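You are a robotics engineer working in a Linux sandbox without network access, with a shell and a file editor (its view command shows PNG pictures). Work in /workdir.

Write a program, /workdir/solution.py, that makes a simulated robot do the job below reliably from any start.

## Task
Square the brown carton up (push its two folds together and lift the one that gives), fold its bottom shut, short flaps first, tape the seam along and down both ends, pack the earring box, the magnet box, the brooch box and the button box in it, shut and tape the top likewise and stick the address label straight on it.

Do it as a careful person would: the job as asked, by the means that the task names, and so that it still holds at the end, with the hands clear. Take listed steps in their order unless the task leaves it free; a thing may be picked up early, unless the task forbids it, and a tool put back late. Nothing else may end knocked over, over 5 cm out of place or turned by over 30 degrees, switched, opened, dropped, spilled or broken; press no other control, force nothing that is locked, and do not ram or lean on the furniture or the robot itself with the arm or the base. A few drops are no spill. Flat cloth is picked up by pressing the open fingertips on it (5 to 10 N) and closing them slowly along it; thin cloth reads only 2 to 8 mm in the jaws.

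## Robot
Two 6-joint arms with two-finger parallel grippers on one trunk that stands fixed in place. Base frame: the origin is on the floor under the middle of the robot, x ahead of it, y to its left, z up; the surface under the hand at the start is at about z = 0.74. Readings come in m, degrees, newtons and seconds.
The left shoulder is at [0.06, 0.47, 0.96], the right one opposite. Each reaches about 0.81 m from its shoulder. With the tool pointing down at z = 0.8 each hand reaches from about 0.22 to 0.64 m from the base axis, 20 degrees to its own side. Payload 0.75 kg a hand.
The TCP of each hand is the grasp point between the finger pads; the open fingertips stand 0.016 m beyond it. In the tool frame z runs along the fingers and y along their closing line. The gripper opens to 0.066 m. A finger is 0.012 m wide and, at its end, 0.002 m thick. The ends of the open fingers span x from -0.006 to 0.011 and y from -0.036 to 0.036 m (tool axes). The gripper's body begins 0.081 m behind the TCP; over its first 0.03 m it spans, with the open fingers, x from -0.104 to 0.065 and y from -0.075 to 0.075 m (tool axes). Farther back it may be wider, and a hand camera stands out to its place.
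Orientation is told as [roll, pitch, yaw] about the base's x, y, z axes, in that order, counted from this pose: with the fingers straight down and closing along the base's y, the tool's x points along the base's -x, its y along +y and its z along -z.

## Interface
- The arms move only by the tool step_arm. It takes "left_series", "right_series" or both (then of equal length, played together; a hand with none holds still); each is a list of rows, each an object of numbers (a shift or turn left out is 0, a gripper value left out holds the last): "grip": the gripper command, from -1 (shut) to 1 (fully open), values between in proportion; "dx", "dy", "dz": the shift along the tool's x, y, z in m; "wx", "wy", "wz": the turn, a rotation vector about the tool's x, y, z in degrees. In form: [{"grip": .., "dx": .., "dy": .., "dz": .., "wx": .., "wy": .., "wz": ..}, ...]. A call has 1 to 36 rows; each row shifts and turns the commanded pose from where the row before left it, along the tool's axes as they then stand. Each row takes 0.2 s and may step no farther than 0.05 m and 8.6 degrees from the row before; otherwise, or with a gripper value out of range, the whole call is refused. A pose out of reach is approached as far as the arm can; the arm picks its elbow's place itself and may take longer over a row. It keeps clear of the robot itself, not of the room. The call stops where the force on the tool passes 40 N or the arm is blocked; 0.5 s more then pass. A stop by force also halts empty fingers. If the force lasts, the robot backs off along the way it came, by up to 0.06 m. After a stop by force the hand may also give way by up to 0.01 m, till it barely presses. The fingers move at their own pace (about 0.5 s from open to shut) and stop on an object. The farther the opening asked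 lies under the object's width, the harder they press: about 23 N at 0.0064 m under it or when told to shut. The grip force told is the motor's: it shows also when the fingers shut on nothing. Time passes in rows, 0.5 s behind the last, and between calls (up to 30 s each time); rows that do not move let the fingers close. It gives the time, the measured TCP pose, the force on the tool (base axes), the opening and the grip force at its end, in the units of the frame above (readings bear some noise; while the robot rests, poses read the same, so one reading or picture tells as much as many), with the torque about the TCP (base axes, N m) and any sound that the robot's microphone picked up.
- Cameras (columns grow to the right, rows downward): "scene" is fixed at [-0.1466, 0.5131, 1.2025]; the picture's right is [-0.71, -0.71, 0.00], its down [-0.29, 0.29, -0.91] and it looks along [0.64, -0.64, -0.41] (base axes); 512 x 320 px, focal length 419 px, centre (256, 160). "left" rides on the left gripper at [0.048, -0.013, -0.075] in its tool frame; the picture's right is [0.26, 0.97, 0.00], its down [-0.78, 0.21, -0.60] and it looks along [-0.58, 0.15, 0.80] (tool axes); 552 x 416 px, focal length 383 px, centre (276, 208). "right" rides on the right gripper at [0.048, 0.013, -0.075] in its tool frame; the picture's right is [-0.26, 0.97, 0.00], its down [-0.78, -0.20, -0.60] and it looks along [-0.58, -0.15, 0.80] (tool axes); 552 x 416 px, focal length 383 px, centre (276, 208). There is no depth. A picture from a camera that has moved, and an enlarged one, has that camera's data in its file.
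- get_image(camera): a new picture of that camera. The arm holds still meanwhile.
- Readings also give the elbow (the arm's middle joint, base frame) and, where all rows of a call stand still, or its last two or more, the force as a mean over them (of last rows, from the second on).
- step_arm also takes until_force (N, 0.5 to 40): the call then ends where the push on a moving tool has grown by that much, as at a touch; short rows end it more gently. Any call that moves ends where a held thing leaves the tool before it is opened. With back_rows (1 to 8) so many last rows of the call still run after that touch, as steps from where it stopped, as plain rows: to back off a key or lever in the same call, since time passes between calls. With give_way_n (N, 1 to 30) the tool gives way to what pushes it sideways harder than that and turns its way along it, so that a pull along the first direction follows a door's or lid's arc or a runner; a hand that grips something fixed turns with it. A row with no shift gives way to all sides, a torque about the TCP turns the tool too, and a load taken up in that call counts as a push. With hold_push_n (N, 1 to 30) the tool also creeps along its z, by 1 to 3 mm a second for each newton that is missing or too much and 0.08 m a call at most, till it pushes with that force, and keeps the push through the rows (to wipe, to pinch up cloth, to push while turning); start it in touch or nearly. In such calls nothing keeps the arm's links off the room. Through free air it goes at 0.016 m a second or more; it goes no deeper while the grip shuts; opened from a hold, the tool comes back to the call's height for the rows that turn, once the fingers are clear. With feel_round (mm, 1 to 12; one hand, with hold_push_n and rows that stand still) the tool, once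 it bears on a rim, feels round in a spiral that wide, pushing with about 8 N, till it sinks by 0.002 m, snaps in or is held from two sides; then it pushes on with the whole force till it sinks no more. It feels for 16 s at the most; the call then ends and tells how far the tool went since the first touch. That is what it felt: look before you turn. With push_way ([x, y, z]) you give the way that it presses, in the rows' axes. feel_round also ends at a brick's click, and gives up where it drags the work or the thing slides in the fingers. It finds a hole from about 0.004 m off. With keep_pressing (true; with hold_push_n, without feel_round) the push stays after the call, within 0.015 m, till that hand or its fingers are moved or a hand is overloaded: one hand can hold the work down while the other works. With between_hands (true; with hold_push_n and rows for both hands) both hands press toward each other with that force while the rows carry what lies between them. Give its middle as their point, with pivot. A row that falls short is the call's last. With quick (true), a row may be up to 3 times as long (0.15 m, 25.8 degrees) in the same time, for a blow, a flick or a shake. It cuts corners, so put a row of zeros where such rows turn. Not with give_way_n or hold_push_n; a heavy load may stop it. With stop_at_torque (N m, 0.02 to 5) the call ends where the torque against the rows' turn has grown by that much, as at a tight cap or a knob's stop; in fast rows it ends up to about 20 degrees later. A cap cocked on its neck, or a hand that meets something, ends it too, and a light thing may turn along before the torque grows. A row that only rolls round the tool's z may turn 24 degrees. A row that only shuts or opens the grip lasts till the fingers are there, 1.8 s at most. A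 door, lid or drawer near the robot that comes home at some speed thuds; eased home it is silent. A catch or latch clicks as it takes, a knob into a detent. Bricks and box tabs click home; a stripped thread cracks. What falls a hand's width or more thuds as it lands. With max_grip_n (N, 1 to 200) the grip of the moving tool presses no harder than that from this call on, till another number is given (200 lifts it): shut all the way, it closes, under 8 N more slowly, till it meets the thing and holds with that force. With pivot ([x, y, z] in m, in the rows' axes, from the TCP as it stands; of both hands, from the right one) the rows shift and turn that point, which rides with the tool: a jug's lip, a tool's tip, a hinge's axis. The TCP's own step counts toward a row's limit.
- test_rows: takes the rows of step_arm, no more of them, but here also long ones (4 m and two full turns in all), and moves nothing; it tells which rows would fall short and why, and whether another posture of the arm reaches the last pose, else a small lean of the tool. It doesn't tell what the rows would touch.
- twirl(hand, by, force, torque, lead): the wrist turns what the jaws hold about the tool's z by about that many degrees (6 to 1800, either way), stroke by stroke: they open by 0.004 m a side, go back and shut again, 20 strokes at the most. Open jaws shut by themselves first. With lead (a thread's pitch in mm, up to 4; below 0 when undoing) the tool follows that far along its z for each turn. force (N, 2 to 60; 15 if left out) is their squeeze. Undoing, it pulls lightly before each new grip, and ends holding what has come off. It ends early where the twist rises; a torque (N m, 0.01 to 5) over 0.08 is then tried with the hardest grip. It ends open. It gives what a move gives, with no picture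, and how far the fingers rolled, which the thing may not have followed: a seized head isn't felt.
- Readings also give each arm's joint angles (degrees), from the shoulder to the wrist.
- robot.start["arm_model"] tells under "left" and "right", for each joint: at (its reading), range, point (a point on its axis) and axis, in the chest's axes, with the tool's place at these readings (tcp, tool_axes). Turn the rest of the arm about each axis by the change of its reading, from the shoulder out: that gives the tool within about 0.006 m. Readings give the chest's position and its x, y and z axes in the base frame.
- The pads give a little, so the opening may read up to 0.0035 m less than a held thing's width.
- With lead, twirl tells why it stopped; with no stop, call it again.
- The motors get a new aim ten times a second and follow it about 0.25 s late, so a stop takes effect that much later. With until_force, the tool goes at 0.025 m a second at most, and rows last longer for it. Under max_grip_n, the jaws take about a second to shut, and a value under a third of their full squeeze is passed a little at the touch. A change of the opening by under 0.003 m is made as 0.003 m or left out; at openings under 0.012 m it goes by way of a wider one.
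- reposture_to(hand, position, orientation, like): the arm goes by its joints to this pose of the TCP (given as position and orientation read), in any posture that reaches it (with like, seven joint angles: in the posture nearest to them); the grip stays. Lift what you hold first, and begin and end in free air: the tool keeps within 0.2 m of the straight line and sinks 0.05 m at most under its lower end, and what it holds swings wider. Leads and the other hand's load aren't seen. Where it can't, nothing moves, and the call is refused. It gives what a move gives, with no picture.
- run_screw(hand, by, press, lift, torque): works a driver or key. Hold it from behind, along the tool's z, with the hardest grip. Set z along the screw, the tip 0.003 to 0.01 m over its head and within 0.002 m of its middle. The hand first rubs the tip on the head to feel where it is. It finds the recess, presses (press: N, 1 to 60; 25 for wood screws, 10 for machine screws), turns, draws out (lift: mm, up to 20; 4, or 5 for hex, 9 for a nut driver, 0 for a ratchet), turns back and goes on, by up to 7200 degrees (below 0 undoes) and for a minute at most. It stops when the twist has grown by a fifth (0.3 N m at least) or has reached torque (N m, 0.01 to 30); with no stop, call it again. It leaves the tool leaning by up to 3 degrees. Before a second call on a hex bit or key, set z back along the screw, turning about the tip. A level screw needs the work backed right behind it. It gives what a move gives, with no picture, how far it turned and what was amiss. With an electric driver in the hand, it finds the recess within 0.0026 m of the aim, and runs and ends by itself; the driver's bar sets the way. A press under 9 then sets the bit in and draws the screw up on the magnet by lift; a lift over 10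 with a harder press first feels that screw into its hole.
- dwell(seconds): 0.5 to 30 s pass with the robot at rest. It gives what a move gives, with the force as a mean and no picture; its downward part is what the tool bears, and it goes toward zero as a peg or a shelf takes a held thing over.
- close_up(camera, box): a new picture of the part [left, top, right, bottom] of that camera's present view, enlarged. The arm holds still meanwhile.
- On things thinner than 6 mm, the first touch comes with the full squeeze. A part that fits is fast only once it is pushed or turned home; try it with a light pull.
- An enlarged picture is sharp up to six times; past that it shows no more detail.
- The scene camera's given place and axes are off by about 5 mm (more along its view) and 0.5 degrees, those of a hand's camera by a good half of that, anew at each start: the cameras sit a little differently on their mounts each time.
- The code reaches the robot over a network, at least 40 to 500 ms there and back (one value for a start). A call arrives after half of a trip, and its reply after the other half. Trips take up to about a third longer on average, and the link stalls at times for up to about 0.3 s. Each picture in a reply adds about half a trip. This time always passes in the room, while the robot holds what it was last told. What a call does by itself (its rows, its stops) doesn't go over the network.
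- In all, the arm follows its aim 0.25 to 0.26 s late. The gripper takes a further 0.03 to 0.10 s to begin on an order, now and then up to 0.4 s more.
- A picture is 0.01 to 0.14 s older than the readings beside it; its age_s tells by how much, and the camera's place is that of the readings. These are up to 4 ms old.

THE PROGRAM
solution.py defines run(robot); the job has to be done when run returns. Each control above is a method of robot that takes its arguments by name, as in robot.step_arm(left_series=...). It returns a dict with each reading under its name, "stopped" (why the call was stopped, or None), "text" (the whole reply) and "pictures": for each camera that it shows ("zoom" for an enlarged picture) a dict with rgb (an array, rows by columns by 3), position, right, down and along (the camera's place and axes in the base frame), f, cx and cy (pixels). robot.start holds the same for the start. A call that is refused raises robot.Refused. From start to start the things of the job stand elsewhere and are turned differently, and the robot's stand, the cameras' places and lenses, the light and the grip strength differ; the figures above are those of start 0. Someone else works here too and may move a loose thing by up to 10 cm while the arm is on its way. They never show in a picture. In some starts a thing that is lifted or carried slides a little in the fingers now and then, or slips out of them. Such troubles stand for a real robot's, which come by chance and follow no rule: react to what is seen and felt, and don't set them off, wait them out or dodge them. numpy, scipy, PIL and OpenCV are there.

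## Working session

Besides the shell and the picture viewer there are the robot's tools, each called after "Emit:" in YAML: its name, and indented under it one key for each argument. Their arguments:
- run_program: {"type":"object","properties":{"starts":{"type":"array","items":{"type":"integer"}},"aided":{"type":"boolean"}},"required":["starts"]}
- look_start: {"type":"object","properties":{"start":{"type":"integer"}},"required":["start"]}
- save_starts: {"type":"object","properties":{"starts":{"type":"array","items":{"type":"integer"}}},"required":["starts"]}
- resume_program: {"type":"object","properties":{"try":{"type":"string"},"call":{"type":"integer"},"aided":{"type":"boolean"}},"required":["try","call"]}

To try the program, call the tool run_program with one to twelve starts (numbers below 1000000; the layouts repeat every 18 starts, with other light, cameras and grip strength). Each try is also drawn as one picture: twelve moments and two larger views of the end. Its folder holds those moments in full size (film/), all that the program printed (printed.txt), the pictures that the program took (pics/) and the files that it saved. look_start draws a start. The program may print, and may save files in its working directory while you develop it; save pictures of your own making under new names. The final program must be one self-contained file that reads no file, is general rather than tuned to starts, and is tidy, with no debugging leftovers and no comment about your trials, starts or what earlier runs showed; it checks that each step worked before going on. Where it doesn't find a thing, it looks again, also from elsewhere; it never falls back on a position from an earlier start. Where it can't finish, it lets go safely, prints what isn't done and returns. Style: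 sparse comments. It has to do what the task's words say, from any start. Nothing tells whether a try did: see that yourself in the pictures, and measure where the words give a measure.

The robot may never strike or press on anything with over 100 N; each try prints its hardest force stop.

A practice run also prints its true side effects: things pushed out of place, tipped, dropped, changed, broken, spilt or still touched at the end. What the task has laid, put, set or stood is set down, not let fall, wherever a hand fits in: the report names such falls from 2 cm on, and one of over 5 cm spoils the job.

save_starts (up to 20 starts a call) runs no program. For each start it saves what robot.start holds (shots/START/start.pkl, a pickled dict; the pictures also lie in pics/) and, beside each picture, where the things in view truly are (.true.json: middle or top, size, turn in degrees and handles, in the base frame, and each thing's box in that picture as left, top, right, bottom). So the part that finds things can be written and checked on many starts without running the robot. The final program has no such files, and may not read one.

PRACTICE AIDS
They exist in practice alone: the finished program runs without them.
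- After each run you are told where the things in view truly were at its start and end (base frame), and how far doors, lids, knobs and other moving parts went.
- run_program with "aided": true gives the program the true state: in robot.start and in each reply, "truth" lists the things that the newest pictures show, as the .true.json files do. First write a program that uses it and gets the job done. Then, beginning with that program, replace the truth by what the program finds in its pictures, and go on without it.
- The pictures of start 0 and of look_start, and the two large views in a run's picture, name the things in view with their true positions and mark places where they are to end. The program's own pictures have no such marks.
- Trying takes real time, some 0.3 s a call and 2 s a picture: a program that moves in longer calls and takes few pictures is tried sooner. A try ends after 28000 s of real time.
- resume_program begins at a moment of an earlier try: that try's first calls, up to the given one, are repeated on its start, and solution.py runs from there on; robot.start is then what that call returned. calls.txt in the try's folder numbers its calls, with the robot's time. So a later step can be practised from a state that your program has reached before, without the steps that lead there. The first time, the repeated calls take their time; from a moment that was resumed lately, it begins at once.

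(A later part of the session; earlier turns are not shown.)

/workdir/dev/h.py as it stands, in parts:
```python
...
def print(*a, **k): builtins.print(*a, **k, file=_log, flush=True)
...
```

```bash
cd /workdir && cat src/49_work.py && cat dev/t.py && cat dev/go && cat dev/build.py
```

```text
    # ------------------------------------------------------------ the whole

    PACKING = [(abs(y - 0.04) * 4 + (0.385 - x) * 4 + abs(yaw + 84) / 150, x, y, yaw)
               for x, y, yaw in product((0.385, 0.37), (0.04, 0.03), (-84, -77))]

    def open_carton(self):
        """The carton as it will stand to be packed."""
        place = self.PACKING[0][1:]
        if self.carton.roll == -180:
            return self.carton
        return self.carton.sheared(90).resting(*place, 0).folded(0, -35).folded(1, 0).resting(*place, 0)

    def clear_boxes(self):
        moves = dict.fromkeys(BOXES, 0)
        for attempt in range(10):
            waiting = [box for box in map(self.things.get, BOXES) if box.pose.p[1] < 0.195
                       or moves[box.name] < 2 and not self.can_take(box, 'left', True, 0.3 - 0.2 * moves[box.name])]
            if not waiting:
                return
            name = max(waiting, key=lambda box: box.pose.p[1] + bool(self.can_take(box, 'left')) - 0.4 * moves[box.name]).name
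            moves[name] += 1
            self.park(name)
        raise Trouble('the boxes stay in the way')

    def erect(self):
        if min(self.things[name].pose.p[1] for name in BOXES) < 0.19:
            self.clear_boxes()
        if self.carton.roll == 90:
            self.square()
        self.bring(0, self.bench())

    def shut_bottom(self):
        self.shut(self.bench())

    def turn_over(self):
        self.bring(-180, self.bench())

    def shut_top(self):
        self.shut(self.PACKING)

    def fill(self):
        for name in BOXES:
            for attempt in range(3):
                if name in self.things:
                    spread = self.carton.upper[::2].max() < -28
                    self.bring(-180, self.PACKING, near=0.025 if spread else 0.01)
                    if not spread:
                        self.long_flaps(-75)
                    self.pack(name)
            if name in self.things:
                raise Trouble(f'the {name} does not get into the carton')

    def steps(self):
        return [('find the things', self.explore), ('make room', self.clear_boxes), ('square the carton up', self.erect),
                ('fold the bottom shut', self.shut_bottom), ('tape the bottom', self.seal), ('turn the carton over', self.turn_over),
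                ('pack the boxes', self.fill), ('fold the top shut', self.shut_top), ('tape the top', self.seal),
                ('stick the label on', self.stick_label)]

    def back_off(self, hand):
        """Takes the hand off whatever it touches; tape that is being laid is drawn out till it tears."""
        arm, room = self.arms[hand], Room(self, hand)
        if self.unrolling and self.holder('gun') is arm:
            u, _, z = self.carton.lid.inv @ self.known('gun').pose @ ROLLER
            out = arm.now + self.carton.lid.R[:, 0] * np.sign(u) * 0.025 * (z < 0.005)
            self.move(right=[out, out + 0.15 * Z], step=0.008, rest=1)
        elif room.clearance(arm.q)[0] < 0.02:
            ways = [Z] if arm.load or self.steadied else [unit(up * Z - arm.now.R[:, 2]) for up in (0.4, 0.1, 9)]
            goals = [arm.inverse(arm.now + length * way, arm.q) for length in (0.04, 0.02, 0) for way in ways]
            self.swing(**{hand: max(goals, key=lambda q: (arm.margin(q) > -2, min(room.clearance(q)[0], 0.01)))}, pace=2, rest=1)

    def find_load(self, hand):
        """Checks that the hand still has what it held, and else looks where that has fallen."""
        name, thing = self.arms[hand].load[0], self.known(self.arms[hand].load[0])
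        if name == 'label':
            if not self.succeeds(self.observe, name):
                self.let_go(hand, 0.022)
                del self.things[name]
        elif not self.holds(hand):
            self.let_go(hand, 0.055)
            self.things[name] = thing.at(flat(*thing.pose.p[:2], thing.yaw)).on(TABLE)
            if name in BOXES:
                self.find_box(name)
            else:
                self.find_gun()

    def succeeds(self, action, *arguments, **more):
        try:
            action(*arguments, **more)
            return True
        except Exception as trouble:
            print(f'Trouble in {action.__name__}: {trouble}')
            return False

    def recover(self):
        """Frees the hands, finds anew what they may have moved and puts down what they hold."""
        for hand in HANDS[::-1]:
            self.succeeds(self.back_off, hand)
        self.steadied = self.unrolling = False
        for hand, arm in self.arms.items():
            self.succeeds(self.find_load if arm.load else self.withdraw, hand)
        if 'carton' in self.things:
            self.succeeds(self.observe, 'carton', angles=[k for k in self.carton.upper_index if self.carton.play[k] > 10])
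        for hand, arm in self.arms.items():
            if arm.load and arm.load[0] in BOXES:
                self.succeeds(self.put_by, hand)
        if self.holder('gun'):
            self.succeeds(self.return_gun)
        if self.holder('label') and self.failures % 2 == 0:
            self.succeeds(self.return_label)

    def work(self):
        """Gives the names of the steps that are not done."""
        steps = self.steps()
        while steps and self.failures < 5:
            if self.succeeds(steps[0][1]):
                steps, self.failures = steps[1:], 0
            else:
                self.failures += 1
                self.recover()
        if self.holder('label'):
            self.succeeds(self.return_label)
        for hand in HANDS:
            self.succeeds(self.withdraw, hand)
        return [name for name, _ in steps]


def run(robot):
    undone = Job(robot).work()
    print('Not done: ' + ', '.join(undone) if undone else 'The carton is packed, taped and labelled.')
"""truth helpers"""
from h import *
WALLS = ['brown carton', 'right wall', 'back wall', 'left wall']; SIDES = ['front', 'right', 'back', 'left']
def true_carton(T, guess, n=None):
    T = {k: t for k, t in T.items() if n is None or t['n'] >= n}
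    c = guess.at(guess.pose); pts = []
    for k in range(4):
        if WALLS[k] in T:
            pts.append((3 * k, T[WALLS[k]]['centre']))
            if k: c.angles[0] = 180 - T[WALLS[k]]['now'] if k == 2 else T[WALLS[k]]['now']
        for e, end in enumerate(('bottom', 'top')):
            t = T.get(f'{SIDES[k]} {end} flap')
            if t: pts.append((3 * k + 1 + e, t['centre'])); c.angles[1 + k + 4 * e] = t['now']
    if len(pts) < 3: return None
    L = c.at(Pose(0 * Z)).blocks(); A = np.array([L[i].pose.p for i, _ in pts]); B = np.array([p for _, p in pts])
    def res(x): return np.r_[((Pose(x[:3], turn(x[3:]) @ guess.pose.R) @ A) - B).ravel(), x[3:] * 1e-6]
    r = least_squares(res, np.r_[guess.pose.p, 0, 0, 0], x_scale=[0.01] * 3 + [3] * 3); x = r.x
    c.pose = Pose(x[:3], turn(x[3:]) @ guess.pose.R); c.miss = np.abs(r.fun).max()
    return c
def true_thing(g, name, n=None):
    T = g.truth
    if name == 'carton': return true_carton(T, g.things.get('carton') or Carton(Pose((0.4, -0.1, 0.8), spin(2, -90) @ spin(0, 90))), n)
    t = T.get({'gun': 'red tape gun', 'feeder': 'address label', 'leaflet': 'carton leaflet'}.get(name, name))
    if not t or (n is not None and t['n'] < n): return None
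    P = tpose(t)
    if name in BOXES: return Box(name, P @ Pose(-Z * BOXES[name][2] / 2, spin(2, 90 * (name[:2] == 'br'))))
    if name == 'gun': return Gun(P)
    if name == 'feeder': return Feeder(flat(*(P @ vec(0, 0.026, 0))[:2], t['yaw']))
    if name == 'leaflet': return leaflet(flat(*(P @ vec(0, -0.099, 0))[:2], t['yaw'] + 90))
def world(g, flat_carton=True):
    g.things = fixtures(g)
    for name in [*BOXES, 'gun', 'feeder', 'leaflet'] + ['carton'] * flat_carton:
        t = true_thing(g, name)
        if t: g.things[name] = t
        elif name == 'leaflet': g.things[name] = leaflet(flat(0.618 + 0.05 * (g.truth['address label']['centre'][0] > 0.61), -0.2, 0))
        else: print('no truth for', name)
    foot = g.things['leaflet'].pose
    if not hasattr(g, 'gun_home'): g.gun_home = g.things['gun'].pose
    g.edge = 0.255 + 0.05 * (g.truth['address label']['centre'][0] > 0.61)
    g.depth = float(np.clip((foot @ vec(0, -0.13 - foot.p[1], 0))[0] - 0.19, 0.385, 0.44))
def describe(c):
    if isinstance(c, Carton): return f'{ints(c.middle.p * 1000)} yaw {c.yaw:.0f} roll {heading(c.pose.R[2, [2, 1]]):.0f} {ints(c.angles)}'
    return f'{ints(c.pose.p * 1000)} yaw {c.yaw:.0f}'
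def find_gauge(g):
    A = []
    for name in ['carton', *BOXES]:
        T = true_thing(g, name)
        if T is None or name not in g.things: continue
        for loc in ([(0, 0, 0.013)] if name in BOXES else [(-0.1, -0.075, 0.1), (0.25, -0.075, 0.1), (-0.1, -0.075, -0.1), (0.25, -0.075, -0.1)]):
            A.append((T.pose @ vec(*loc), g.things[name].pose @ vec(*loc)))
    if len(A) < 5: return
    A = np.array(A); R = Rotation.align_vectors(A[:, 1] - A[:, 1].mean(0), A[:, 0] - A[:, 0].mean(0))[0].as_matrix()
    g.gauge = Pose(A[:, 1].mean(0) - R @ A[:, 0].mean(0), R)
def ints(v): return str(np.round(v).astype(int).tolist()).replace(', ', ',')
def versus(g, name, n):
    if not hasattr(g, 'gauge') or not g.truth: return ''
    try: T = true_thing(g, name, n)
    except Exception as e: return repr(e)
    if T is None: return 'no truth'
    mine = g.known(name); T = T.at(g.gauge @ T.pose)
    if g.holder(name):
        t = g.truth['red tape gun' if name == 'gun' else name]
        return 'err ' + ints((mine.pose @ (Z * (BOXES[name][2] / 2 if name in BOXES else 0)) - g.gauge @ vec(*t['centre'])) * 1000)
    s = 'err ' + ints((mine.middle.p - T.middle.p) * 1000) + f' {wrap(mine.yaw - T.yaw, 90):.1f}'
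    if name == 'carton': s += ' ' + ints(mine.angles - T.angles) * bool(np.abs(mine.angles - T.angles).max() > 5)
    elif name in BOXES and g.truth[name]['tilt'] > 2: s += f" TILT {g.truth[name]['tilt']}"
    return s
_fit = Fit.__init__; _best = Seer.best_fit; LAST = {}
def fit_(f, *a, **k): _fit(f, *a, **k); LAST['fit'] = f
Fit.__init__ = fit_
def best_(g, *a, **k): LAST['fit'] = f = _best(g, *a, **k); return f
Seer.best_fit = best_
def logged(f):
    def w(g, name, *a, **k):
        if DRY: return True
        n = g.n + 1; old = g.known(name); t0 = time.process_time()
        try: r = f(g, name, *a, **k)
        finally:
            F = LAST['fit']; new = g.known(name); d = np.abs(new.corner_points() - old.corner_points()).max() * 1000
            print(f"   {f.__name__[:3]} #{n}-{g.n} {name} {describe(new)} d{d:.0f} a{F.agreement:.2f}/{len(F.hits)} s{F.doubt[:3].max() * 1000:.1f}", versus(g, name, n), f'{time.process_time() - t0:.0f}s')
        if r is False: print('   MOVED?')
        return r
    return w
Seer.observe = logged(Seer.observe); Seer.unmoved = logged(Seer.unmoved)
def tag_of(): return os.path.basename(os.getcwd()).split('start')[-1] if INRUN else 'dry'
if DRY:
    _grip = Rig.grip
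    def grip(g, hand, gap, **k):
        _grip(g, hand, gap, **k); a = g.arms[hand]
        if gap == 0:
            for name, t in g.things.items():
                if name in BOXES and norm(t.pose.p - a.now.p) < 0.04: gap = t.size[1]
                if name == 'gun' and norm(t.pose.p - a.now.p) < 0.08: gap = 0.0218
        a.gap = gap; return gap
    Rig.grip = grip
    def press(g, hand, pose, force, at, most=0): g.move(**{hand: pose}); return 0.0
    Job.press = press
    Seer.glance = lambda *a, **k: []
    Job.is_taped = lambda g: g.carton.roll in g.carton.taped

NAMES = 'see clear stand shut seal turn fill shut2 seal2 label'.split()
_stock = Seer.take_stock
def stock(g, v): _stock(g, v); find_gauge(g)
Seer.take_stock = stock
_steps = Job.steps
def marked(g):
    def wrap_(name, f):
        def step(): print('==', name, g.n, g.reading['clock'], time.strftime('%H:%M')); f(); mark(g, f'{name}_{tag_of()}')
        step.__name__ = name
        return step
    return [(n, wrap_(k, f)) for k, (n, f) in zip(NAMES, _steps(g))][NAMES.index(getattr(g, 'first', 'see')):]
class Late(BaseException): pass
def whole(g, first='see', hours=3.0):
    g.first = first; Job.steps = marked; t0 = time.time(); call = Rig.call
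    def timed(s, *a, **k):
        if time.time() - t0 > hours * 3600: raise Late
        return call(s, *a, **k)
    Rig.call = timed
    try: print('UNDONE', g.work(), g.n, g.reading['clock'], time.strftime('%H:%M'), 'cpu', round(time.process_time()))
    except Late: print('LATE', g.n, g.reading['clock'], 'cpu', round(time.process_time()))
    finally: Rig.call = call
def succeeds(g, action, *a, **k):
    try: action(*a, **k); return True
    except Exception as e:
        print('TROUBLE', g.n, action.__name__, repr(e)); import traceback
        print('      at', ' > '.join(f.name for f in traceback.extract_tb(e.__traceback__) if f.filename == 'm.py'))
        if not isinstance(e, Trouble): print(traceback.format_exc()[-900:])
        g.troubles = getattr(g, 'troubles', 0) + 1
        if g.troubles < 4 and not DRY: mark(g, f'trouble{g.troubles}_{tag_of()}')
        return False
Job.succeeds = succeeds
def told(f):
    def w(g, *a, **k): r = f(g, *a, **k); print(f'   {f.__name__}{short(a)} -> {r} #{g.n}'); return r
    return w
if DRY: Seer.review = lambda g: None; Seer.contains = lambda g, n: g.carton.lid.apart(g.things[n].pose)[0] < 0.12; Seer.check_grip = lambda g, n: None
else:
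    Seer.contains = told(Seer.contains); Seer.follow = told(Seer.follow); Seer.check_grip = logged(Seer.check_grip)
def steps(g, first, last=None):
    S = list(zip(NAMES, [f for _, f in g.steps()])); names = NAMES
    for name, f in S[names.index(first):names.index(last or names[-1]) + 1]:
        print('==', name, g.n); f(); mark(g, f'{name}_{tag_of()}')
def spy(g, *names):
    for name in names:
        def wrap_(f, name=name):
            def w(s, *a, **k):
                r = f(s, *a, **k)
                if not DRY:
                    n = s.n + 1; zoom_at(s, s.carton.lid.p, 0.15); c = true_thing(s, 'carton', n); t = s.truth.get('red tape gun'); e = ''
                    if s.holder('gun') and t['n'] >= n: e = 'gun true-model ' + ints(s.carton.lid.R.T @ (s.gauge @ vec(*t['centre']) - s.known('gun').pose.p) * 1000) + ' roller ' + ints(s.carton.lid.inv @ (s.known('gun').pose @ ROLLER) * 1000)
                    print(f'   {name} -> {r} #{s.n}', c and describe(c.at(s.gauge @ c.pose)), 'F', ints(s.left.force), ints(s.right.force), 'gap', s.right.gap, e)
                return r
            return w
        setattr(Job, name, wrap_(getattr(Job, name)))
def gun_state(g, tag=''):
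    if DRY: return
    n = g.n + 1; g.look('right'); t = g.truth['red tape gun']; T = g.right.now; M = T @ GUN_GRIP.inv
    c, h = M.inv @ vec(*t['centre']), M.inv @ vec(*t['handles'][0]); d = c - h
    print(f"   gun {tag} #{g.n} {'OLD' if t['n'] < n else ''} centre in model {np.round(c * 1000)} droop {np.degrees(np.arctan2(-d[2], d[0])):.1f} inplane {np.degrees(np.arctan2(d[1], d[0])) - 10.2:.1f} gap {g.right.gap} t {g.reading['clock']}")
def landmarks(g, run):
    V = list(views(run).values())[:23]
    for v in V: v.pose = g.scene.pose if v.name == 'scene' else g.arms[v.name].true_camera(v.told, v.read_q)
    F = [features(v) for v in V]; P, S = link_features(V, F, 0.005); D = []; W = []
    for i, p, u, w in S:
        f = F[int(i)]; k = np.abs(f[0] - (u, w)).sum(1).argmin()
        if norm(V[int(i)].project(P[int(p)]) - (u, w)) < 1.5: D.append(f[1][k]); W.append(P[int(p)])
    return np.array(W), np.array(D)
def locate(v, L):
    px, d = features(v); W, D = L
    cost = 2 - 2 * d @ D.T; cost[np.linalg.norm(px[:, None] - v.project(W)[None], axis=2) > 60] = 9
    k = cost.argmin(1); ok = cost.min(1) < 0.25; A, B = W[k[ok]], px[ok]; p0 = v.pose
    K = np.array([[v.f, 0, v.centre[0]], [0, v.f, v.centre[1]], [0, 0, 1]])
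    if ok.sum() < 8: return None
    good, r, t, inl = cv2.solvePnPRansac(A, B, K, None, reprojectionError=1.5, iterationsCount=3000)
    if not good: return None
    inl = inl[:, 0]; r, t = cv2.solvePnPRefineLM(A[inl], B[inl], K, None, r, t)
    return Pose(t[:, 0], cv2.Rodrigues(r)[0]).inv, len(inl)
_versus = versus
def versus(g, name, n):
    if name != 'label': return _versus(g, name, n)
    t = g.truth.get('address label'); mine = g.known(name); P = mine.corner_points()
    return f"err {ints(((P.min(0) + P.max(0)) / 2 - g.gauge @ vec(*t['centre'])) * 1000)} yaw {wrap(mine.yaw - t['yaw'] - heading(g.gauge.R[:, 0]), 90):.1f} droop {mine.angles[0]:.0f} true {t['tilt']} {t['foot_top_z']}" if t and t['n'] >= n and hasattr(g, 'gauge') else ''
_drag = Job.drag
def drag_(g, *m_): print('   DRAG', short([ints(np.r_[m_[0]] * 1000), *m_[1:]]), 'from', ints(g.carton.ground.p[:2] * 1000), round(g.carton.yaw, 1)); _drag(g, *m_); print('   NOW', ints(g.carton.ground.p[:2] * 1000), round(g.carton.yaw, 1))
drag_.__name__ = 'drag'; Job.drag = drag_
def let_fall(g, rng):
    lid = flat(0.412, -0.135, -42, rng.choice([0.843, 0.915]))
    way = lambda: {'right': [lid @ with_point(spin(1, 80) @ spin(0, 90), ROLLER, vec(0.13, 0, 0.09)) @ g.right.load[1].pose.inv]}
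    track = g.route(Room(g, 'right'), g.choose(way, [(0,)])[1]['right'][0], 0.024); cut = int(rng.integers(6, len(track)))
    g.play({'right': track[:cut]}, rest=1); print('DROP', cut, len(track), describe(g.known('gun')))
    g.grip('right', 0.04, rest=4); g.grip('right', 0.0, rest=2)
def gun_truth(g, tag):
    g.look('scene'); t = g.truth['red tape gun']; c, h = (g.gauge @ vec(*p) for p in (t['centre'], t['handles'][0]))
    print('   TRUE', tag, 'OLD' * (t['n'] < g.n), ints(c * 1000), 'yaw', t['yaw'], 'tilt', t['tilt'], 'handle', ints((h - c) * 1000), 'mine', describe(g.known('gun')), ints(g.known('gun').pose.R[:, 2] * 100), 'home', ints(g.gun_home.p * 1000))
    return c, t
_fg = Seer.find_gun
def find_gun(g):
    n = g.n; t0 = time.process_time()
    try: _fg(g)
    finally:
        F = LAST['fit']; print(f'   find_gun #{n}-{g.n} a{F.agreement:.2f}/{len(F.hits)} blur {F.blur * 1000:.1f} {time.process_time() - t0:.0f}s')
        if g.truth: gun_truth(g, 'found')
if not DRY: Seer.find_gun = find_gun
_cg = Job.check_gun
def check_gun(g, at):
    L = g.carton.lid.inv
    print('     ', np.round(L @ at * 1000), np.round(L @ g.known('gun').pose @ ROLLER * 1000), round(1000 * norm(g.right.goal @ g.right.load[1].pose @ ROLLER - at)), g.right.gap, g.right.force); _cg(g, at)
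Job.check_gun = check_gun
if not DRY: Job.tape_on = (lambda f: lambda g, *a: (lambda n, r: (print(f'   tape_on #{n}-{g.n} {r}'), r)[1])(g.n, f(g, *a)))(Job.tape_on)
def gun_true(g, tag=''):
    if DRY: return
    n = g.n + 1; zoom_at(g, g.carton.lid.p, 0.2); g.look('right'); t = g.truth['red tape gun']; C = true_thing(g, 'carton')
    L = C.lid.inv; M = g.carton.lid.inv @ g.known('gun').pose
    c, h = L @ vec(*t['centre']), L @ vec(*t['handles'][0]); d = unit(c - h); d0 = M.R @ unit(vec(0.0933, 0.017, 0))
    T = Pose(c, turn(np.degrees(np.cross(d0, d))) @ M.R); e = M.R.T @ np.degrees(np.cross(d0, d))
    print(f"      TRUE{tag} #{g.n} {'OLD' * (t['n'] < n)} roller {ints(T @ ROLLER * 1000)} model {ints(M @ ROLLER * 1000)} pitch {np.degrees(np.arctan2(-T.R[2, 0], T.R[0, 0])):.0f} lat {e[1]:.0f} inplane {e[2]:.0f} shift {ints(M.R.T @ (c - M.p) * 1000)} tilt {t['tilt']} carton {ints(((g.gauge @ C.lid).p - g.carton.lid.p) * 1000)} {wrap((g.gauge @ C.lid).R[1, 0] * 0 + heading((g.gauge @ C.lid).R[:, 0]) - g.carton.yaw):.1f} flaps {ints(C.upper)}")
def watch_gun():
    f = Job.check_gun; Job.check_gun = lambda g, at: (f(g, at), gun_true(g))
    h = Job.hold_seam; Job.hold_seam = lambda g, p: (gun_true(g, ' before'), h(g, p))
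#!/bin/bash
# go CK 'python statements'  -> writes solution.py
cat > /workdir/solution.py <<EOF
import sys; sys.path.insert(0, '/workdir/dev')
from t import *
def run(robot):
    g = begin(robot, '$1'.replace('@', tag_of()))
    try:
$(echo "$2" | sed 's/^/        /')
    except Trouble as e:
        print('TROUBLE', e); mark(g, 'trouble_' + tag_of())
EOF
import glob,sys
src=''.join(open(f).read() for f in sorted(glob.glob('/workdir/src/*.py')))
open('/workdir/dev/m.py','w').write(src)
if len(sys.argv)>1: open('/workdir/solution.py','w').write(src)
```

```bash
cd /workdir && ls runs | tail -15 | tr '\n' ' '; echo; sed -n '/== seal /,/== turn/p' runs/090_start67/log.txt | grep -v WHY | cut -c1-150 | head -70; cat dev/tq; head -c 1500 runs/090_start67/calls.txt
```

```text
089_start64 089_start65 089_start66 090_start56 090_start58 090_start67 090_start68 090_start69 090_start70 090_start71 090_start72 090_start73 090_start74 090_start75 091_start56 
== seal 174 326.8 15:07
#175 move the carton: [(0.412, -0.135, -42), (1, 32, 30, 0)] {l: (19, 26), r: (31, 43)} 0s
   unm #181-183 carton [446,-26,864] yaw -83 roll 0 [89,50,89,49,84,1,0,1,1] d1 a0.86/151 s1.1 err [-1,0,0] -0.4  0s
   obs #190-192 carton [413,-134,865] yaw -43 roll 0 [89,50,89,50,84,1,-1,1,0] d3 a0.91/166 s1.5 err [0,0,0] -0.3  0s
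#193 pick the tape gun up: [0, 42] {r: (35, 26)} 0s
   unm #196-197 gun [477,-543,770] yaw 10 d1 a0.87/50 s1.2 err [-2,-1,0] -0.1 0s
#203 hold the gun up: [0.13, 0.09, 80] {r: (33, 39)} 0s
   obs #206-210 gun [530,-232,1151] yaw -41 d8 a0.79/94 s1.5 err [0,-1,0] 1s
#211 tape the seam: [28, 28] {r: (23, 31)} 0s
   unm #213-214 carton [412,-135,865] yaw -43 roll -0 [89,51,89,50,84,1,0,1,0] d2 a0.83/111 s1.7 err [0,-1,0] -0.1  0s
#218 hold the carton: [-0.06, 42] {l: (31, 19)} 0s
   TEXT 224 ['heard: rip']
      [121.   0. -42.] [114.   1. -40.] 27 0.0221 [16.1  1.4  0.5]
   TEXT 226 ['heard: rip']
      [121.   0. -22.] [114.  -1. -21.] 27 0.0221 [  5.1  -3.5 -11.4]
   TEXT 227 ['heard: rip']
      [121.   0.  -3.] [113.   1.  -1.] 27 0.0221 [-0.8 -5.3 -8.9]
   TEXT 229 ['heard: rip']
      [86.  0. 12.] [88.  2. 13.] 22 0.0218 [ 5.6  1.6 19.8]
      [70.  0. 12.] [73. -1. 12.] 22 0.0218 [9.1 4.6 6.3]
   TEXT 232 ['heard: rip']
      [50.  0. 12.] [53. -1. 13.] 22 0.0218 [10.   5.2  7.3]
   TEXT 233 ['heard: rip']
      [30.  0. 12.] [33. -2. 13.] 22 0.0218 [8.2 5.1 7.1]
      [30.  0. 12.] [29. -4. 13.] 20 0.0218 [1.4 0.5 3.2]
   TEXT 239 ['heard: rip']
      [ 0.  0. 12.] [ 8. -1. 13.] 20 0.0218 [-1.5 -5.7  8.5]
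   TEXT 240 ['heard: rip']
      [-30.   0.  12.] [-24.   0.  12.] 20 0.0218 [ -1.5 -10.7   2.1]
   TEXT 241 ['heard: rip']
      [-60.   0.  12.] [-55.  -0.  10.] 20 0.0218 [ -0.8 -10.6   1.2]
   TEXT 242 ['heard: rip']
      [-90.   0.  12.] [-88.  -1.   8.] 21 0.0221 [  0.2 -13.4   0.4]
#242 hold the carton: [-0.02, -65, 72, 1] {l: (9, 13)} 0s
      [-90.   0.  12.] [-90.  -1.   8.] 19 0.0221 [-0.2 14.2  5.5]
   TEXT 251 ['heard: rip']
      [-102.    0.   12.] [-100.    1.    6.] 20 0.0221 [  1.4 -15.1   0.2]
   TEXT 253 ['heard: rip']
      [-121.    0.  -12.] [-115.   -1.  -13.] 20 0.0221 [-6.2 23.  -5.1]
   TEXT 255 ['heard: rip']
      [-121.    0.  -30.] [-113.   -1.  -31.] 20 0.0224 [-5.7  5.9  0.8]
      [-121.    0.  -45.] [-113.   -0.  -48.] 20 0.0224 [-5.4  6.8  0.7]
      [-121.    0.  -60.] [-113.    0.  -61.] 20 0.0224 [-5.3  4.6  0.6]
      [-121.    0.  -76.] [-113.    0.  -77.] 21 0.0224 [-5.1  5.7  0.2]
   TEXT 267 ['heard: snap']
   obs #272-277 carton [413,-136,865] yaw -42 roll -0 [88,90,90,90,90,2,-1,0,0] d2 a0.83/239 s1.4 err [0,0,0] 0.2  1s
#277 hold the gun up: [0.13, 0.09, 80] {r: (34, 60)} 0s
   obs #279-282 gun [524,-235,1152] yaw -53 d7 a0.75/102 s1.6 err [1,0,-2] 1s
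#282 put the tape gun back: [0, 0, 0] {r: (31, 30)} 0s
   obs #289-291 gun [475,-543,771] yaw 10 d5 a0.86/77 s1.2 err [-3,-1,1] -0.6 0s
   tape_on #291-296 True
   tape_on #296-301 True
   tape_on #301-304 True
MARK seal_67 call 304 090_start67
== turn 304 579.5 15:27
#!/usr/bin/env python3
# tq RUN : near-end detail of all tapings
import sys, glob, re, numpy as np
for f in sorted(glob.glob(f'/workdir/runs/{sys.argv[1]}_start*/log.txt')):
    s=open(f).read()
    for part in re.split(r'(?=#\d+ tape the seam)', s)[1:]:
        part=re.split(r'\n== ',part)[0]; L=part.split('\n'); out=''; k=0
        for l in L:
            m=re.search(r'\[ *(-?\d+)\. +-?\d+\. +(-?\d+)\.\] \[ *(-?\d+)\. +(-?\d+)\. +(-?\d+)\.\] (-?\d+) ([\d.]+)',l)
            if m:
                k+=1
                out+= f' {m[3]}/{m[5]} ' if k>=12 and k<=16 else '.'
            elif 'heard' in l: out+=''.join({'rip':'r','snap':'S'}.get(w.strip(" ']"),'?') for w in l.split('heard:')[1].split(','))
            elif 'hold the carton' in l: out+='H'
        g=re.findall(r'obs .* gun \[\d+,-?\d+,1?\d\d\d\] yaw (\S+) d(\d+)',part)
        print(f.split('start')[1][:-8],part.split()[0],re.search(r'seam: \[(\d*)',part)[1],out,'gun d',g and g[0][1],'BAD' if 'not cover' in part else 'ok')
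1 1.1 s reposture_to
2 2.1 s reposture_to
3 5.3 s step_arm
4 5.4 s get_image
5 5.5 s get_image
6 8.3 s step_arm
7 8.5 s get_image
8 8.6 s get_image
9 12.3 s step_arm
10 12.3 s get_image
11 12.4 s get_image
12 16.2 s step_arm
13 16.3 s get_image
14 16.4 s get_image
15 20.1 s step_arm
16 20.1 s get_image
17 20.2 s get_image
18 22.3 s step_arm
19 22.3 s get_image
20 22.4 s get_image
21 25.4 s step_arm
22 25.5 s get_image
23 25.6 s get_image
24 29.9 s step_arm
25 29.9 s get_image
26 30.1 s get_image
27 33.0 s step_arm
28 33.0 s get_image
29 33.1 s get_image
30 39.4 s step_arm
31 39.4 s get_image
32 39.5 s get_image
33 43.2 s step_arm
34 43.2 s get_image
35 43.3 s get_image
36 43.4 s get_image
37 59.3 s step_arm
38 59.4 s get_image
39 65.4 s get_image
40 68.6 s step_arm
41 68.6 s close_up
42 68.8 s close_up
43 69.8 s step_arm
44 71.6 s step_arm
45 74.2 s step_arm
46 75.6 s step_arm
47 75.7 s get_image
48 75.8 s close_up
49 83.7 s step_arm
50 85.7 s step_arm
51 87.1 s step_arm
52 88.6 s step_arm
53 88.7 s get_image
54 88.8 s close_up
55 89.2 s get_image
56 98.1 s step_arm
57 100.3 s step_arm
58 100.4 s close_up
59 100.5 s close_up
60 101.6 s step_arm
61 102.5 s step_arm
62 104.3 s step_arm
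63 106.5 s step_arm
64 108.4 s step_arm
65 108.5 s get_image
66 108.6 s close_up
67 127.5 s step_arm
68 128.3 s step_arm
69 129.1 s step_arm
70 131.0 s step_arm
71 132.4 s step_arm
72 134.0 s step_arm
73 134.1 s get_image
74 134.2 s close_up
75 134.4 s get_image
76 138.8 s step_arm
77 143.6 s ste
```

```bash
cd /workdir && grep -h "TRUE\|obs.*gun" runs/091_start56/log.txt | cut -c1-170 | head -40; cat dev/h.py | head -90
```

```text
   obs #256-260 gun [525,-233,1151] yaw -34 d15 a0.63/150 s1.7 err [4,3,1] 2s
      TRUE before #271  roller [147,-2,-43] model [141,0,-41] pitch 86 lat -4 inplane -1 shift [3,8,-7] tilt 86 carton [-3,11,0] -5.3 flaps [50,87,49,89]
      TRUE #280  roller [123,-16,-45] model [113,0,-43] pitch 82 lat -6 inplane 3 shift [1,3,3] tilt 86 carton [-3,-2,0] 0.3 flaps [90,90,90,90]
      TRUE #283  roller [123,-16,-27] model [112,-1,-26] pitch 82 lat -6 inplane 3 shift [0,3,2] tilt 86 carton [-3,-2,0] 0.3 flaps [90,90,90,90]
      TRUE #286  roller [123,-16,-2] model [112,0,-2] pitch 82 lat -6 inplane 3 shift [-1,3,3] tilt 86 carton [-3,-2,0] 0.3 flaps [90,90,90,90]
      TRUE #291  roller [83,-17,14] model [90,4,13] pitch 82 lat -7 inplane -2 shift [1,-1,4] tilt 85 carton [-3,-2,0] 0.3 flaps [90,94,91,94]
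      TRUE #294  roller [68,-21,14] model [75,-1,14] pitch 82 lat -7 inplane -2 shift [2,-2,4] tilt 85 carton [-3,-2,0] 0.3 flaps [91,94,91,94]
      TRUE #297  roller [48,-24,14] model [56,-3,14] pitch 83 lat -7 inplane -3 shift [2,-1,4] tilt 85 carton [-3,-2,0] 0.3 flaps [91,94,91,94]
      TRUE #300  roller [27,-24,14] model [36,-4,14] pitch 83 lat -7 inplane -3 shift [2,-3,4] tilt 85 carton [-3,-2,0] 0.3 flaps [91,94,91,94]
      TRUE #307  roller [24,-25,14] model [31,-4,14] pitch 83 lat -7 inplane -2 shift [2,-2,5] tilt 85 carton [-2,0,0] 0.2 flaps [91,94,90,94]
      TRUE #310  roller [6,-24,14] model [7,-2,13] pitch 71 lat -7 inplane -0 shift [1,0,5] tilt 86 carton [-2,0,0] 0.2 flaps [91,94,90,94]
      TRUE #313  roller [-18,-23,12] model [-23,-3,10] pitch 60 lat -6 inplane 2 shift [0,1,5] tilt 88 carton [-2,0,0] 0.2 flaps [91,94,90,94]
      TRUE #316  roller [-48,-23,13] model [-55,-3,8] pitch 50 lat -7 inplane 3 shift [-1,2,5] tilt 90 carton [-2,0,0] 0.2 flaps [91,94,90,94]
      TRUE #319  roller [-82,-26,12] model [-87,-5,6] pitch 42 lat -7 inplane 2 shift [-1,1,5] tilt 90 carton [-2,0,0] 0.1 flaps [91,94,90,94]
      TRUE #329  roller [-85,-25,13] model [-90,-2,6] pitch 42 lat -8 inplane 3 shift [-2,2,4] tilt 90 carton [-3,-2,0] 0.0 flaps [90,93,90,93]
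      TRUE #332  roller [-94,-24,13] model [-99,-4,5] pitch 35 lat -7 inplane 3 shift [-2,2,3] tilt 90 carton [-3,-2,0] 0.0 flaps [90,92,90,93]
      TRUE #337  roller [-124,-25,-28] model [-111,-3,-11] pitch 26 lat -8 inplane -6 shift [1,-5,4] tilt 95 carton [-3,-2,0] -0.0 flaps [90,92,90,93]
      TRUE #340  roller [-127,-33,-50] model [-109,-3,-28] pitch 27 lat -11 inplane -7 shift [0,-8,7] tilt 95 carton [-3,-2,0] 0.0 flaps [90,92,90,92]
      TRUE #343  roller [-126,-32,-65] model [-109,-2,-43] pitch 27 lat -11 inplane -7 shift [0,-8,7] tilt 96 carton [-3,-2,0] -0.0 flaps [90,92,90,92]
      TRUE #346  roller [-127,-33,-80] model [-108,-1,-58] pitch 27 lat -11 inplane -8 shift [0,-8,7] tilt 96 carton [-3,-2,0] -0.0 flaps [90,92,90,92]
      TRUE #349  roller [-125,-34,-93] model [-107,-2,-74] pitch 29 lat -11 inplane -7 shift [1,-7,7] tilt 95 carton [-3,-2,0] -0.0 flaps [90,91,90,92]
   obs #368-373 gun [518,-241,1150] yaw -95 d29 a0.78/106 s1.6 err [2,-1,0] 4s
   obs #379-381 gun [445,-596,769] yaw 15 d22 a0.86/90 s1.3 err [0,-2,-1] 0.6 0s
   obs #406-409 gun [523,-235,1155] yaw -51 d11 a0.65/156 s1.6 err [6,3,-1] 1s
      TRUE before #417  roller [141,-10,-43] model [141,0,-43] pitch 85 lat -3 inplane -0 shift [0,0,2] tilt 88 carton [-3,0,0] -0.2 flaps [90,91,90,91]
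      TRUE #424  roller [123,-12,-41] model [113,0,-41] pitch 82 lat -4 inplane 3 shift [-1,2,3] tilt 88 carton [-3,0,-1] -0.2 flaps [90,91,90,91]
      TRUE #427  roller [123,-14,-22] model [112,-1,-22] pitch 81 lat -4 inplane 4 shift [-1,2,4] tilt 88 carton [-3,0,-1] -0.2 flaps [90,91,90,91]
      TRUE #430  roller [122,-13,-1] model [111,1,-1] pitch 81 lat -4 inplane 4 shift [-2,2,4] tilt 88 carton [-3,0,-1] -0.2 flaps [90,91,90,91]
      TRUE #435  roller [84,-14,13] model [88,3,12] pitch 82 lat -5 inplane -1 shift [0,-2,5] tilt 87 carton [-2,1,-1] -0.5 flaps [90,91,90,91]
      TRUE #438  roller [70,-18,14] model [75,-2,13] pitch 81 lat -5 inplane -1 shift [0,-2,5] tilt 87 carton [-2,1,-1] -0.4 flaps [90,91,90,91]
      TRUE #441  roller [51,-21,14] model [55,-3,13] pitch 81 lat -5 inplane -1 shift [0,-2,6] tilt 87 carton [-2,1,-1] -0.4 flaps [90,91,90,91]
      TRUE #444  roller [33,-20,13] model [36,-3,13] pitch 81 lat -5 inplane -0 shift [0,-1,6] tilt 87 carton [-2,1,-1] -0.4 flaps [90,91,90,91]
      TRUE #451  roller [28,-25,13] model [31,-7,13] pitch 82 lat -5 inplane -1 shift [1,-1,6] tilt 87 carton [-2,1,0] -0.3 flaps [90,91,90,91]
      TRUE #454  roller [4,-18,13] model [6,-2,13] pitch 71 lat -5 inplane 0 shift [-1,-1,6] tilt 89 carton [-2,1,-1] -0.3 flaps [90,91,90,91]
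      TRUE #457  roller [-24,-21,13] model [-24,-2,11] pitch 61 lat -5 inplane 1 shift [-2,-1,7] tilt 90 carton [-2,1,-1] -0.3 flaps [90,91,90,91]
      TRUE #460  roller [-54,-22,14] model [-57,-3,10] pitch 52 lat -5 inplane 2 shift [-2,0,7] tilt 90 carton [-2,1,-1] -0.3 flaps [90,91,90,91]
      TRUE #463  roller [-87,-24,13] model [-89,-3,8] pitch 43 lat -6 inplane 2 shift [-3,1,7] tilt 90 carton [-2,1,-1] -0.3 flaps [90,91,90,91]
      TRUE #473  roller [-88,-20,12] model [-91,0,7] pitch 42 lat -6 inplane 2 shift [-2,0,5] tilt 90 carton [-3,0,0] -0.1 flaps [90,91,90,91]
      TRUE #476  roller [-100,-23,12] model [-101,-2,6] pitch 36 lat -7 inplane 2 shift [-4,0,5] tilt 91 carton [-3,-1,0] -0.1 flaps [90,90,90,91]
      TRUE #481  roller [-125,-28,-26] model [-111,-2,-11] pitch 25 lat -8 inplane -5 shift [-1,-6,7] tilt 97 carton [-3,-1,-1] -0.0 flaps [90,90,90,90]
import os; os.environ['OMP_NUM_THREADS'] = os.environ['OPENBLAS_NUM_THREADS'] = '1'
import re, sys, os, pickle, json, time, builtins, subprocess
sys.dont_write_bytecode = True
import glob, types
m = types.ModuleType('m'); sys.modules['m'] = m
_src = ''.join(open(f).read() for f in sorted(glob.glob('/workdir/src/*.py')))
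import linecache; linecache.cache['m.py'] = (len(_src), None, _src.splitlines(True), 'm.py')
exec(compile(_src, 'm.py', 'exec'), m.__dict__)
from m import *
from scipy.optimize import least_squares
cv2.setNumThreads(1); np.set_printoptions(precision=4, suppress=True, linewidth=200)
INRUN = '/runs/' in os.getcwd()
_log = open('log.txt', 'w') if INRUN else None
def print(*a, **k): builtins.print(*a, **k, file=_log, flush=True)
m.print = print
_call = Rig.call
def call(s, name, **k):
    r = _call(s, name, **k); s.n = getattr(s, 'n', 0) + 1; note(s, r)
    if INRUN and name == 'step_arm' and not r.get('stopped'):
        with open('lag.txt', 'a') as f:
            for h, a in s.arms.items():
                if h + '_series' in k: f.write(' '.join(map(str, np.round(np.r_[s.n, a.side, a.inverse(a.command, a.read_q), a.read_q, a.force, r[h + '_torque'], a.drift, a.weight], 3))) + '\n')
    if r.get('stopped'): print('   STOP', s.n, r['stopped'][:150])
    extra = [l for l in r['text'].split('\n') if not l.startswith(('clock', 'left_', 'right_', 'left joints', 'right joints', 'chest', 'stops so far', 'taken', 'stopped')) and 'times; it has' not in l]
    if extra: print('   TEXT', s.n, extra)
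    return r
Rig.call = call
_look = Rig.look
def look(s, name, box=None):
    v = _look(s, name, box); v.truth = {k: t for k, t in s.truth.items() if t['n'] == s.n}; v.n = s.n
    if INRUN:
        os.makedirs('v', exist_ok=True); w = copy.copy(v); w.free = w.free.astype(np.float16); pickle.dump(w, open(f'v/{s.n:03d}_{name}.pkl', 'wb'))
    return v
Rig.look = look
def note(s, r):
    if not hasattr(s, 'truth'): s.truth = {}
    for t in r.get('truth') or []: s.truth[t['name'].replace('brown carton ', '')] = dict(t, n=getattr(s, 'n', 0))
def show(s, *hs):
    for h in hs or HANDS:
        a = s.arms[h]; T = a.now
        print(f"#{s.n} {h[0]} {np.round(T.p, 3)} err {np.round((T.p - a.goal.p) * 1000, 1)} {np.round(rotvec(T.R @ a.goal.R.T), 1)} F {np.round(a.force)} gap {a.gap} q {np.round(a.read_q).astype(int)}")
def state(s, tag=''):
    T = s.truth; c = T.get('brown carton')
    out = f"   {tag}#{s.n} carton {c['centre']} yaw {c['yaw']} tilt {c['tilt']}{'' if c['n'] == s.n else ' OLD'} " if c else f'   {tag}'
    for n, t in sorted(T.items(), key=lambda kv: kv[0].split()[1:] + kv[0].split()[:1]):
        if 'now' in t and t['n'] == s.n: out += ''.join(w[0] for w in n.split()[:2]) + f"={t['now']:.0f} "
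    print(out)
def zoom_at(s, p, half):
    c = s.scene; u, v = c.project(p); r = c.f * half / ((p - c.pose.p) @ c.pose.R[:, 2])
    return s.look('scene', [max(0, u - 1.6 * r), max(0, v - r), min(512, u + 1.6 * r), min(320, v + r)])
class Stub: pass
Top = getattr(m, 'Job', None) or getattr(m, 'Seer', None) or Mover
def mark(s, name, **extra):
    rb = s.robot; s.robot = Stub(); s.robot.start = getattr(s, 'start0', None)
    s.extra = dict(getattr(s, 'extra', {}), **extra)
    pickle.dump(s, open(f'/workdir/ck/{name}.pkl', 'wb')); s.robot = rb
    print('MARK', name, 'call', s.n, os.path.basename(os.getcwd()))
def begin(robot, name=None):
    if name:
        s = pickle.load(open(name if '/' in name else f'/workdir/ck/{name}.pkl', 'rb')); s.robot = robot; s.__class__ = Top
        if robot is None: s.robot = Stub()
        s.robot.start = s.start0
        if robot is None: s.robot.Refused = KeyError
        s.__dict__ = dict(steadied=False, unrolling=False, failures=0, stacks={1: 0.0, -1: 0.0}) | s.__dict__
        for a in s.arms.values(): a.__dict__ = dict(Arm(a.name, s.start0['arm_model'][a.name]).__dict__, **a.__dict__)
        for a in s.arms.values():
            a.camera = Camera(s.start0['pictures'][a.name]); a.lens = Pose(s.start0[a.name + '_position'], rpy(*s.start0[a.name + '_orientation'])).inv @ a.camera.pose
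        for t in getattr(s, 'things', {}).values():
            if isinstance(t, Carton) and not hasattr(t, 'taped'): t.taped = frozenset()
        s.things = {**getattr(s, 'things', {}), **fixtures(s)}
        for t in s.things.values(): t.outlines = {}
        for k in BOXES:
            if k in s.things and not isinstance(s.things[k], Box): s.things[k] = Box(k, s.things[k].pose)
        if 'feeder' in s.things and not isinstance(s.things['feeder'], Feeder): s.things['feeder'] = Feeder(s.things['feeder'].pose)
        s.__dict__.setdefault('rips', 0)
        if 'gun' in s.things: s.things['gun'].parts = GUN; s.things['gun'].__class__ = Gun
        for a in s.arms.values():
            if a.load and a.load[0] == 'gun': a.load[1].parts = GUN; a.load[1].outlines = {}; a.load[1].__class__ = Gun
    else:
        s = Top(robot); s.n = 0; s.start0 = robot.start; s.extra = {}; note(s, robot.start)
    return s
def fresh():
    st = pickle.load(open('/workdir/shots/0/start.pkl', 'rb')); rb = Stub(); rb.start = st
    s = Top(rb); s.start0 = st; s.n = 0; s.extra = {}; s.truth = {}
    return s
def last(k=1): return subprocess.getoutput(f'/workdir/dev/L {k}')
def views(run=None):
    run = run or last()
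    if '/' not in run: run = '/workdir/runs/' + run
    V = {int(os.path.basename(f).split('_')[0]): pickle.load(open(f, 'rb')) for f in sorted(glob.glob(run + '/v/*.pkl'))}
```

```bash
cd /workdir && cat > dev/lat <<'EOF'
#!/usr/bin/env python3
import sys, glob, re, numpy as np
rows=[]
for run in sys.argv[1:]:
  for f in sorted(glob.glob(f'/workdir/runs/{run}_start*/log.txt')):
    L=open(f).read().split('\n'); obs=[]; 
    for i,l in enumerate(L):
        if 'tape the seam' in l and 'WHY' not in l and 'TROUBLE' not in l:
            pat=r'obs #\S+ gun \[(\d+),(-?\d+),(1\d\d\d)\] yaw (\S+) d(\d+) a([\d.]+)/\d+ s\S+ err \[(-?\d+),(-?\d+),(-?\d+)\]'
            a=next((re.search(pat,x) for x in L[i:max(i-6,0):-1] if re.search(pat,x)),None)
            j=next((k for k in range(i+1,len(L)) if 'put the tape gun back' in L[k] or L[k].startswith('==')),len(L))
            b=next((re.search(pat,x) for x in L[i+1:j] if re.search(pat,x)),None)
            c=next((re.search(r'carton \[(\d+),(-?\d+),\d+\] yaw (\S+)',x) for x in L[i:i+6] if 'carton [' in x),None)
            if not(a and b and c): continue
            y=np.radians(float(c[3])); v=np.array([-np.sin(y),np.cos(y)]); o=np.array([float(c[1]),float(c[2])])
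            P=lambda m:(np.array([float(m[1]),float(m[2])])-o)@v; E=lambda m:np.array([float(m[7]),float(m[8])])@v
            rows.append((f.split('/')[-2],P(a),E(a),float(a[6]),int(a[5]),P(b),E(b),int(b[5]),(P(b)-E(b))-(P(a)-E(a))))
R=np.array([r[1:] for r in rows])
for r in sorted(rows,key=lambda r:r[-1]-r[2])[:14]+sorted(rows,key=lambda r:r[-1]-r[2])[-6:]: print(r[0],'before v %.0f err %.1f a%.2f d%d | after v %.0f err %.1f d%d | drift %.1f'%r[1:])
print(len(R)); print(np.round(np.percentile(R,[0,5,25,50,75,95,100],axis=0),1))
EOF
chmod +x dev/lat; dev/lat 08[3-9] 090 091
```

```text
090_start56 before v 2 err 4.2 a0.67 d13 | after v -14 err -0.1 d20 | drift -11.4
090_start56 before v 4 err 5.6 a0.65 d14 | after v -4 err 7.0 d16 | drift -9.2
090_start56 before v 4 err 5.6 a0.67 d14 | after v -8 err -0.7 d24 | drift -5.7
091_start56 before v 4 err 4.9 a0.63 d15 | after v -7 err 0.6 d29 | drift -6.3
091_start56 before v 2 err 6.3 a0.65 d11 | after v -9 err -0.0 d25 | drift -4.9
090_start58 before v 5 err 2.9 a0.61 d18 | after v -7 err -1.5 d17 | drift -8.0
089_start57 before v 6 err 2.2 a0.63 d16 | after v -5 err 0.0 d14 | drift -8.0
090_start56 before v 2 err 4.9 a0.63 d13 | after v -7 err -0.7 d24 | drift -2.8
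090_start69 before v 3 err 1.6 a0.58 d11 | after v -4 err 0.1 d13 | drift -5.7
090_start67 before v 10 err -0.7 a0.79 d8 | after v 3 err 0.7 d7 | drift -7.7
090_start69 before v 0 err 1.7 a0.63 d10 | after v -6 err 0.1 d14 | drift -4.6
090_start68 before v 7 err -1.4 a0.79 d9 | after v 2 err 0.0 d6 | drift -5.7
089_start61 before v 7 err -2.1 a0.79 d5 | after v 2 err 0.0 d8 | drift -6.3
086_start20 before v 7 err -2.3 a0.78 d7 | after v 2 err -1.5 d10 | drift -6.4
089_start60 before v -4 err -0.8 a0.73 d27 | after v 3 err -0.8 d7 | drift 7.0
086_start30 before v -10 err -1.5 a0.81 d14 | after v -2 err -0.7 d3 | drift 7.7
089_start66 before v -10 err -2.9 a0.78 d14 | after v -1 err -1.4 d6 | drift 7.7
086_start30 before v -8 err -0.0 a0.75 d10 | after v 1 err -1.5 d6 | drift 10.6
089_start63 before v -5 err -1.5 a0.83 d23 | after v 5 err -1.5 d13 | drift 10.6
089_start63 before v -10 err -3.6 a0.80 d27 | after v 1 err -2.1 d4 | drift 9.2
76
[[-10.2  -3.6   0.5   2.  -13.7  -2.9   3.  -11.4]
 [ -7.5  -2.9   0.6   4.   -6.7  -2.2   4.   -7.8]
 [ -3.2  -2.1   0.7   5.   -1.9  -1.4   6.   -2.4]
 [ -0.6  -1.4   0.8   8.5   0.3  -0.7   8.    0.7]
 [  3.2  -0.2   0.8  13.    2.7   0.   14.    2.9]
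 [  6.5   4.9   0.8  20.8   6.    3.   25.2   7.7]
 [  9.5   6.3   0.9  27.   11.9   7.   29.   10.6]]
```

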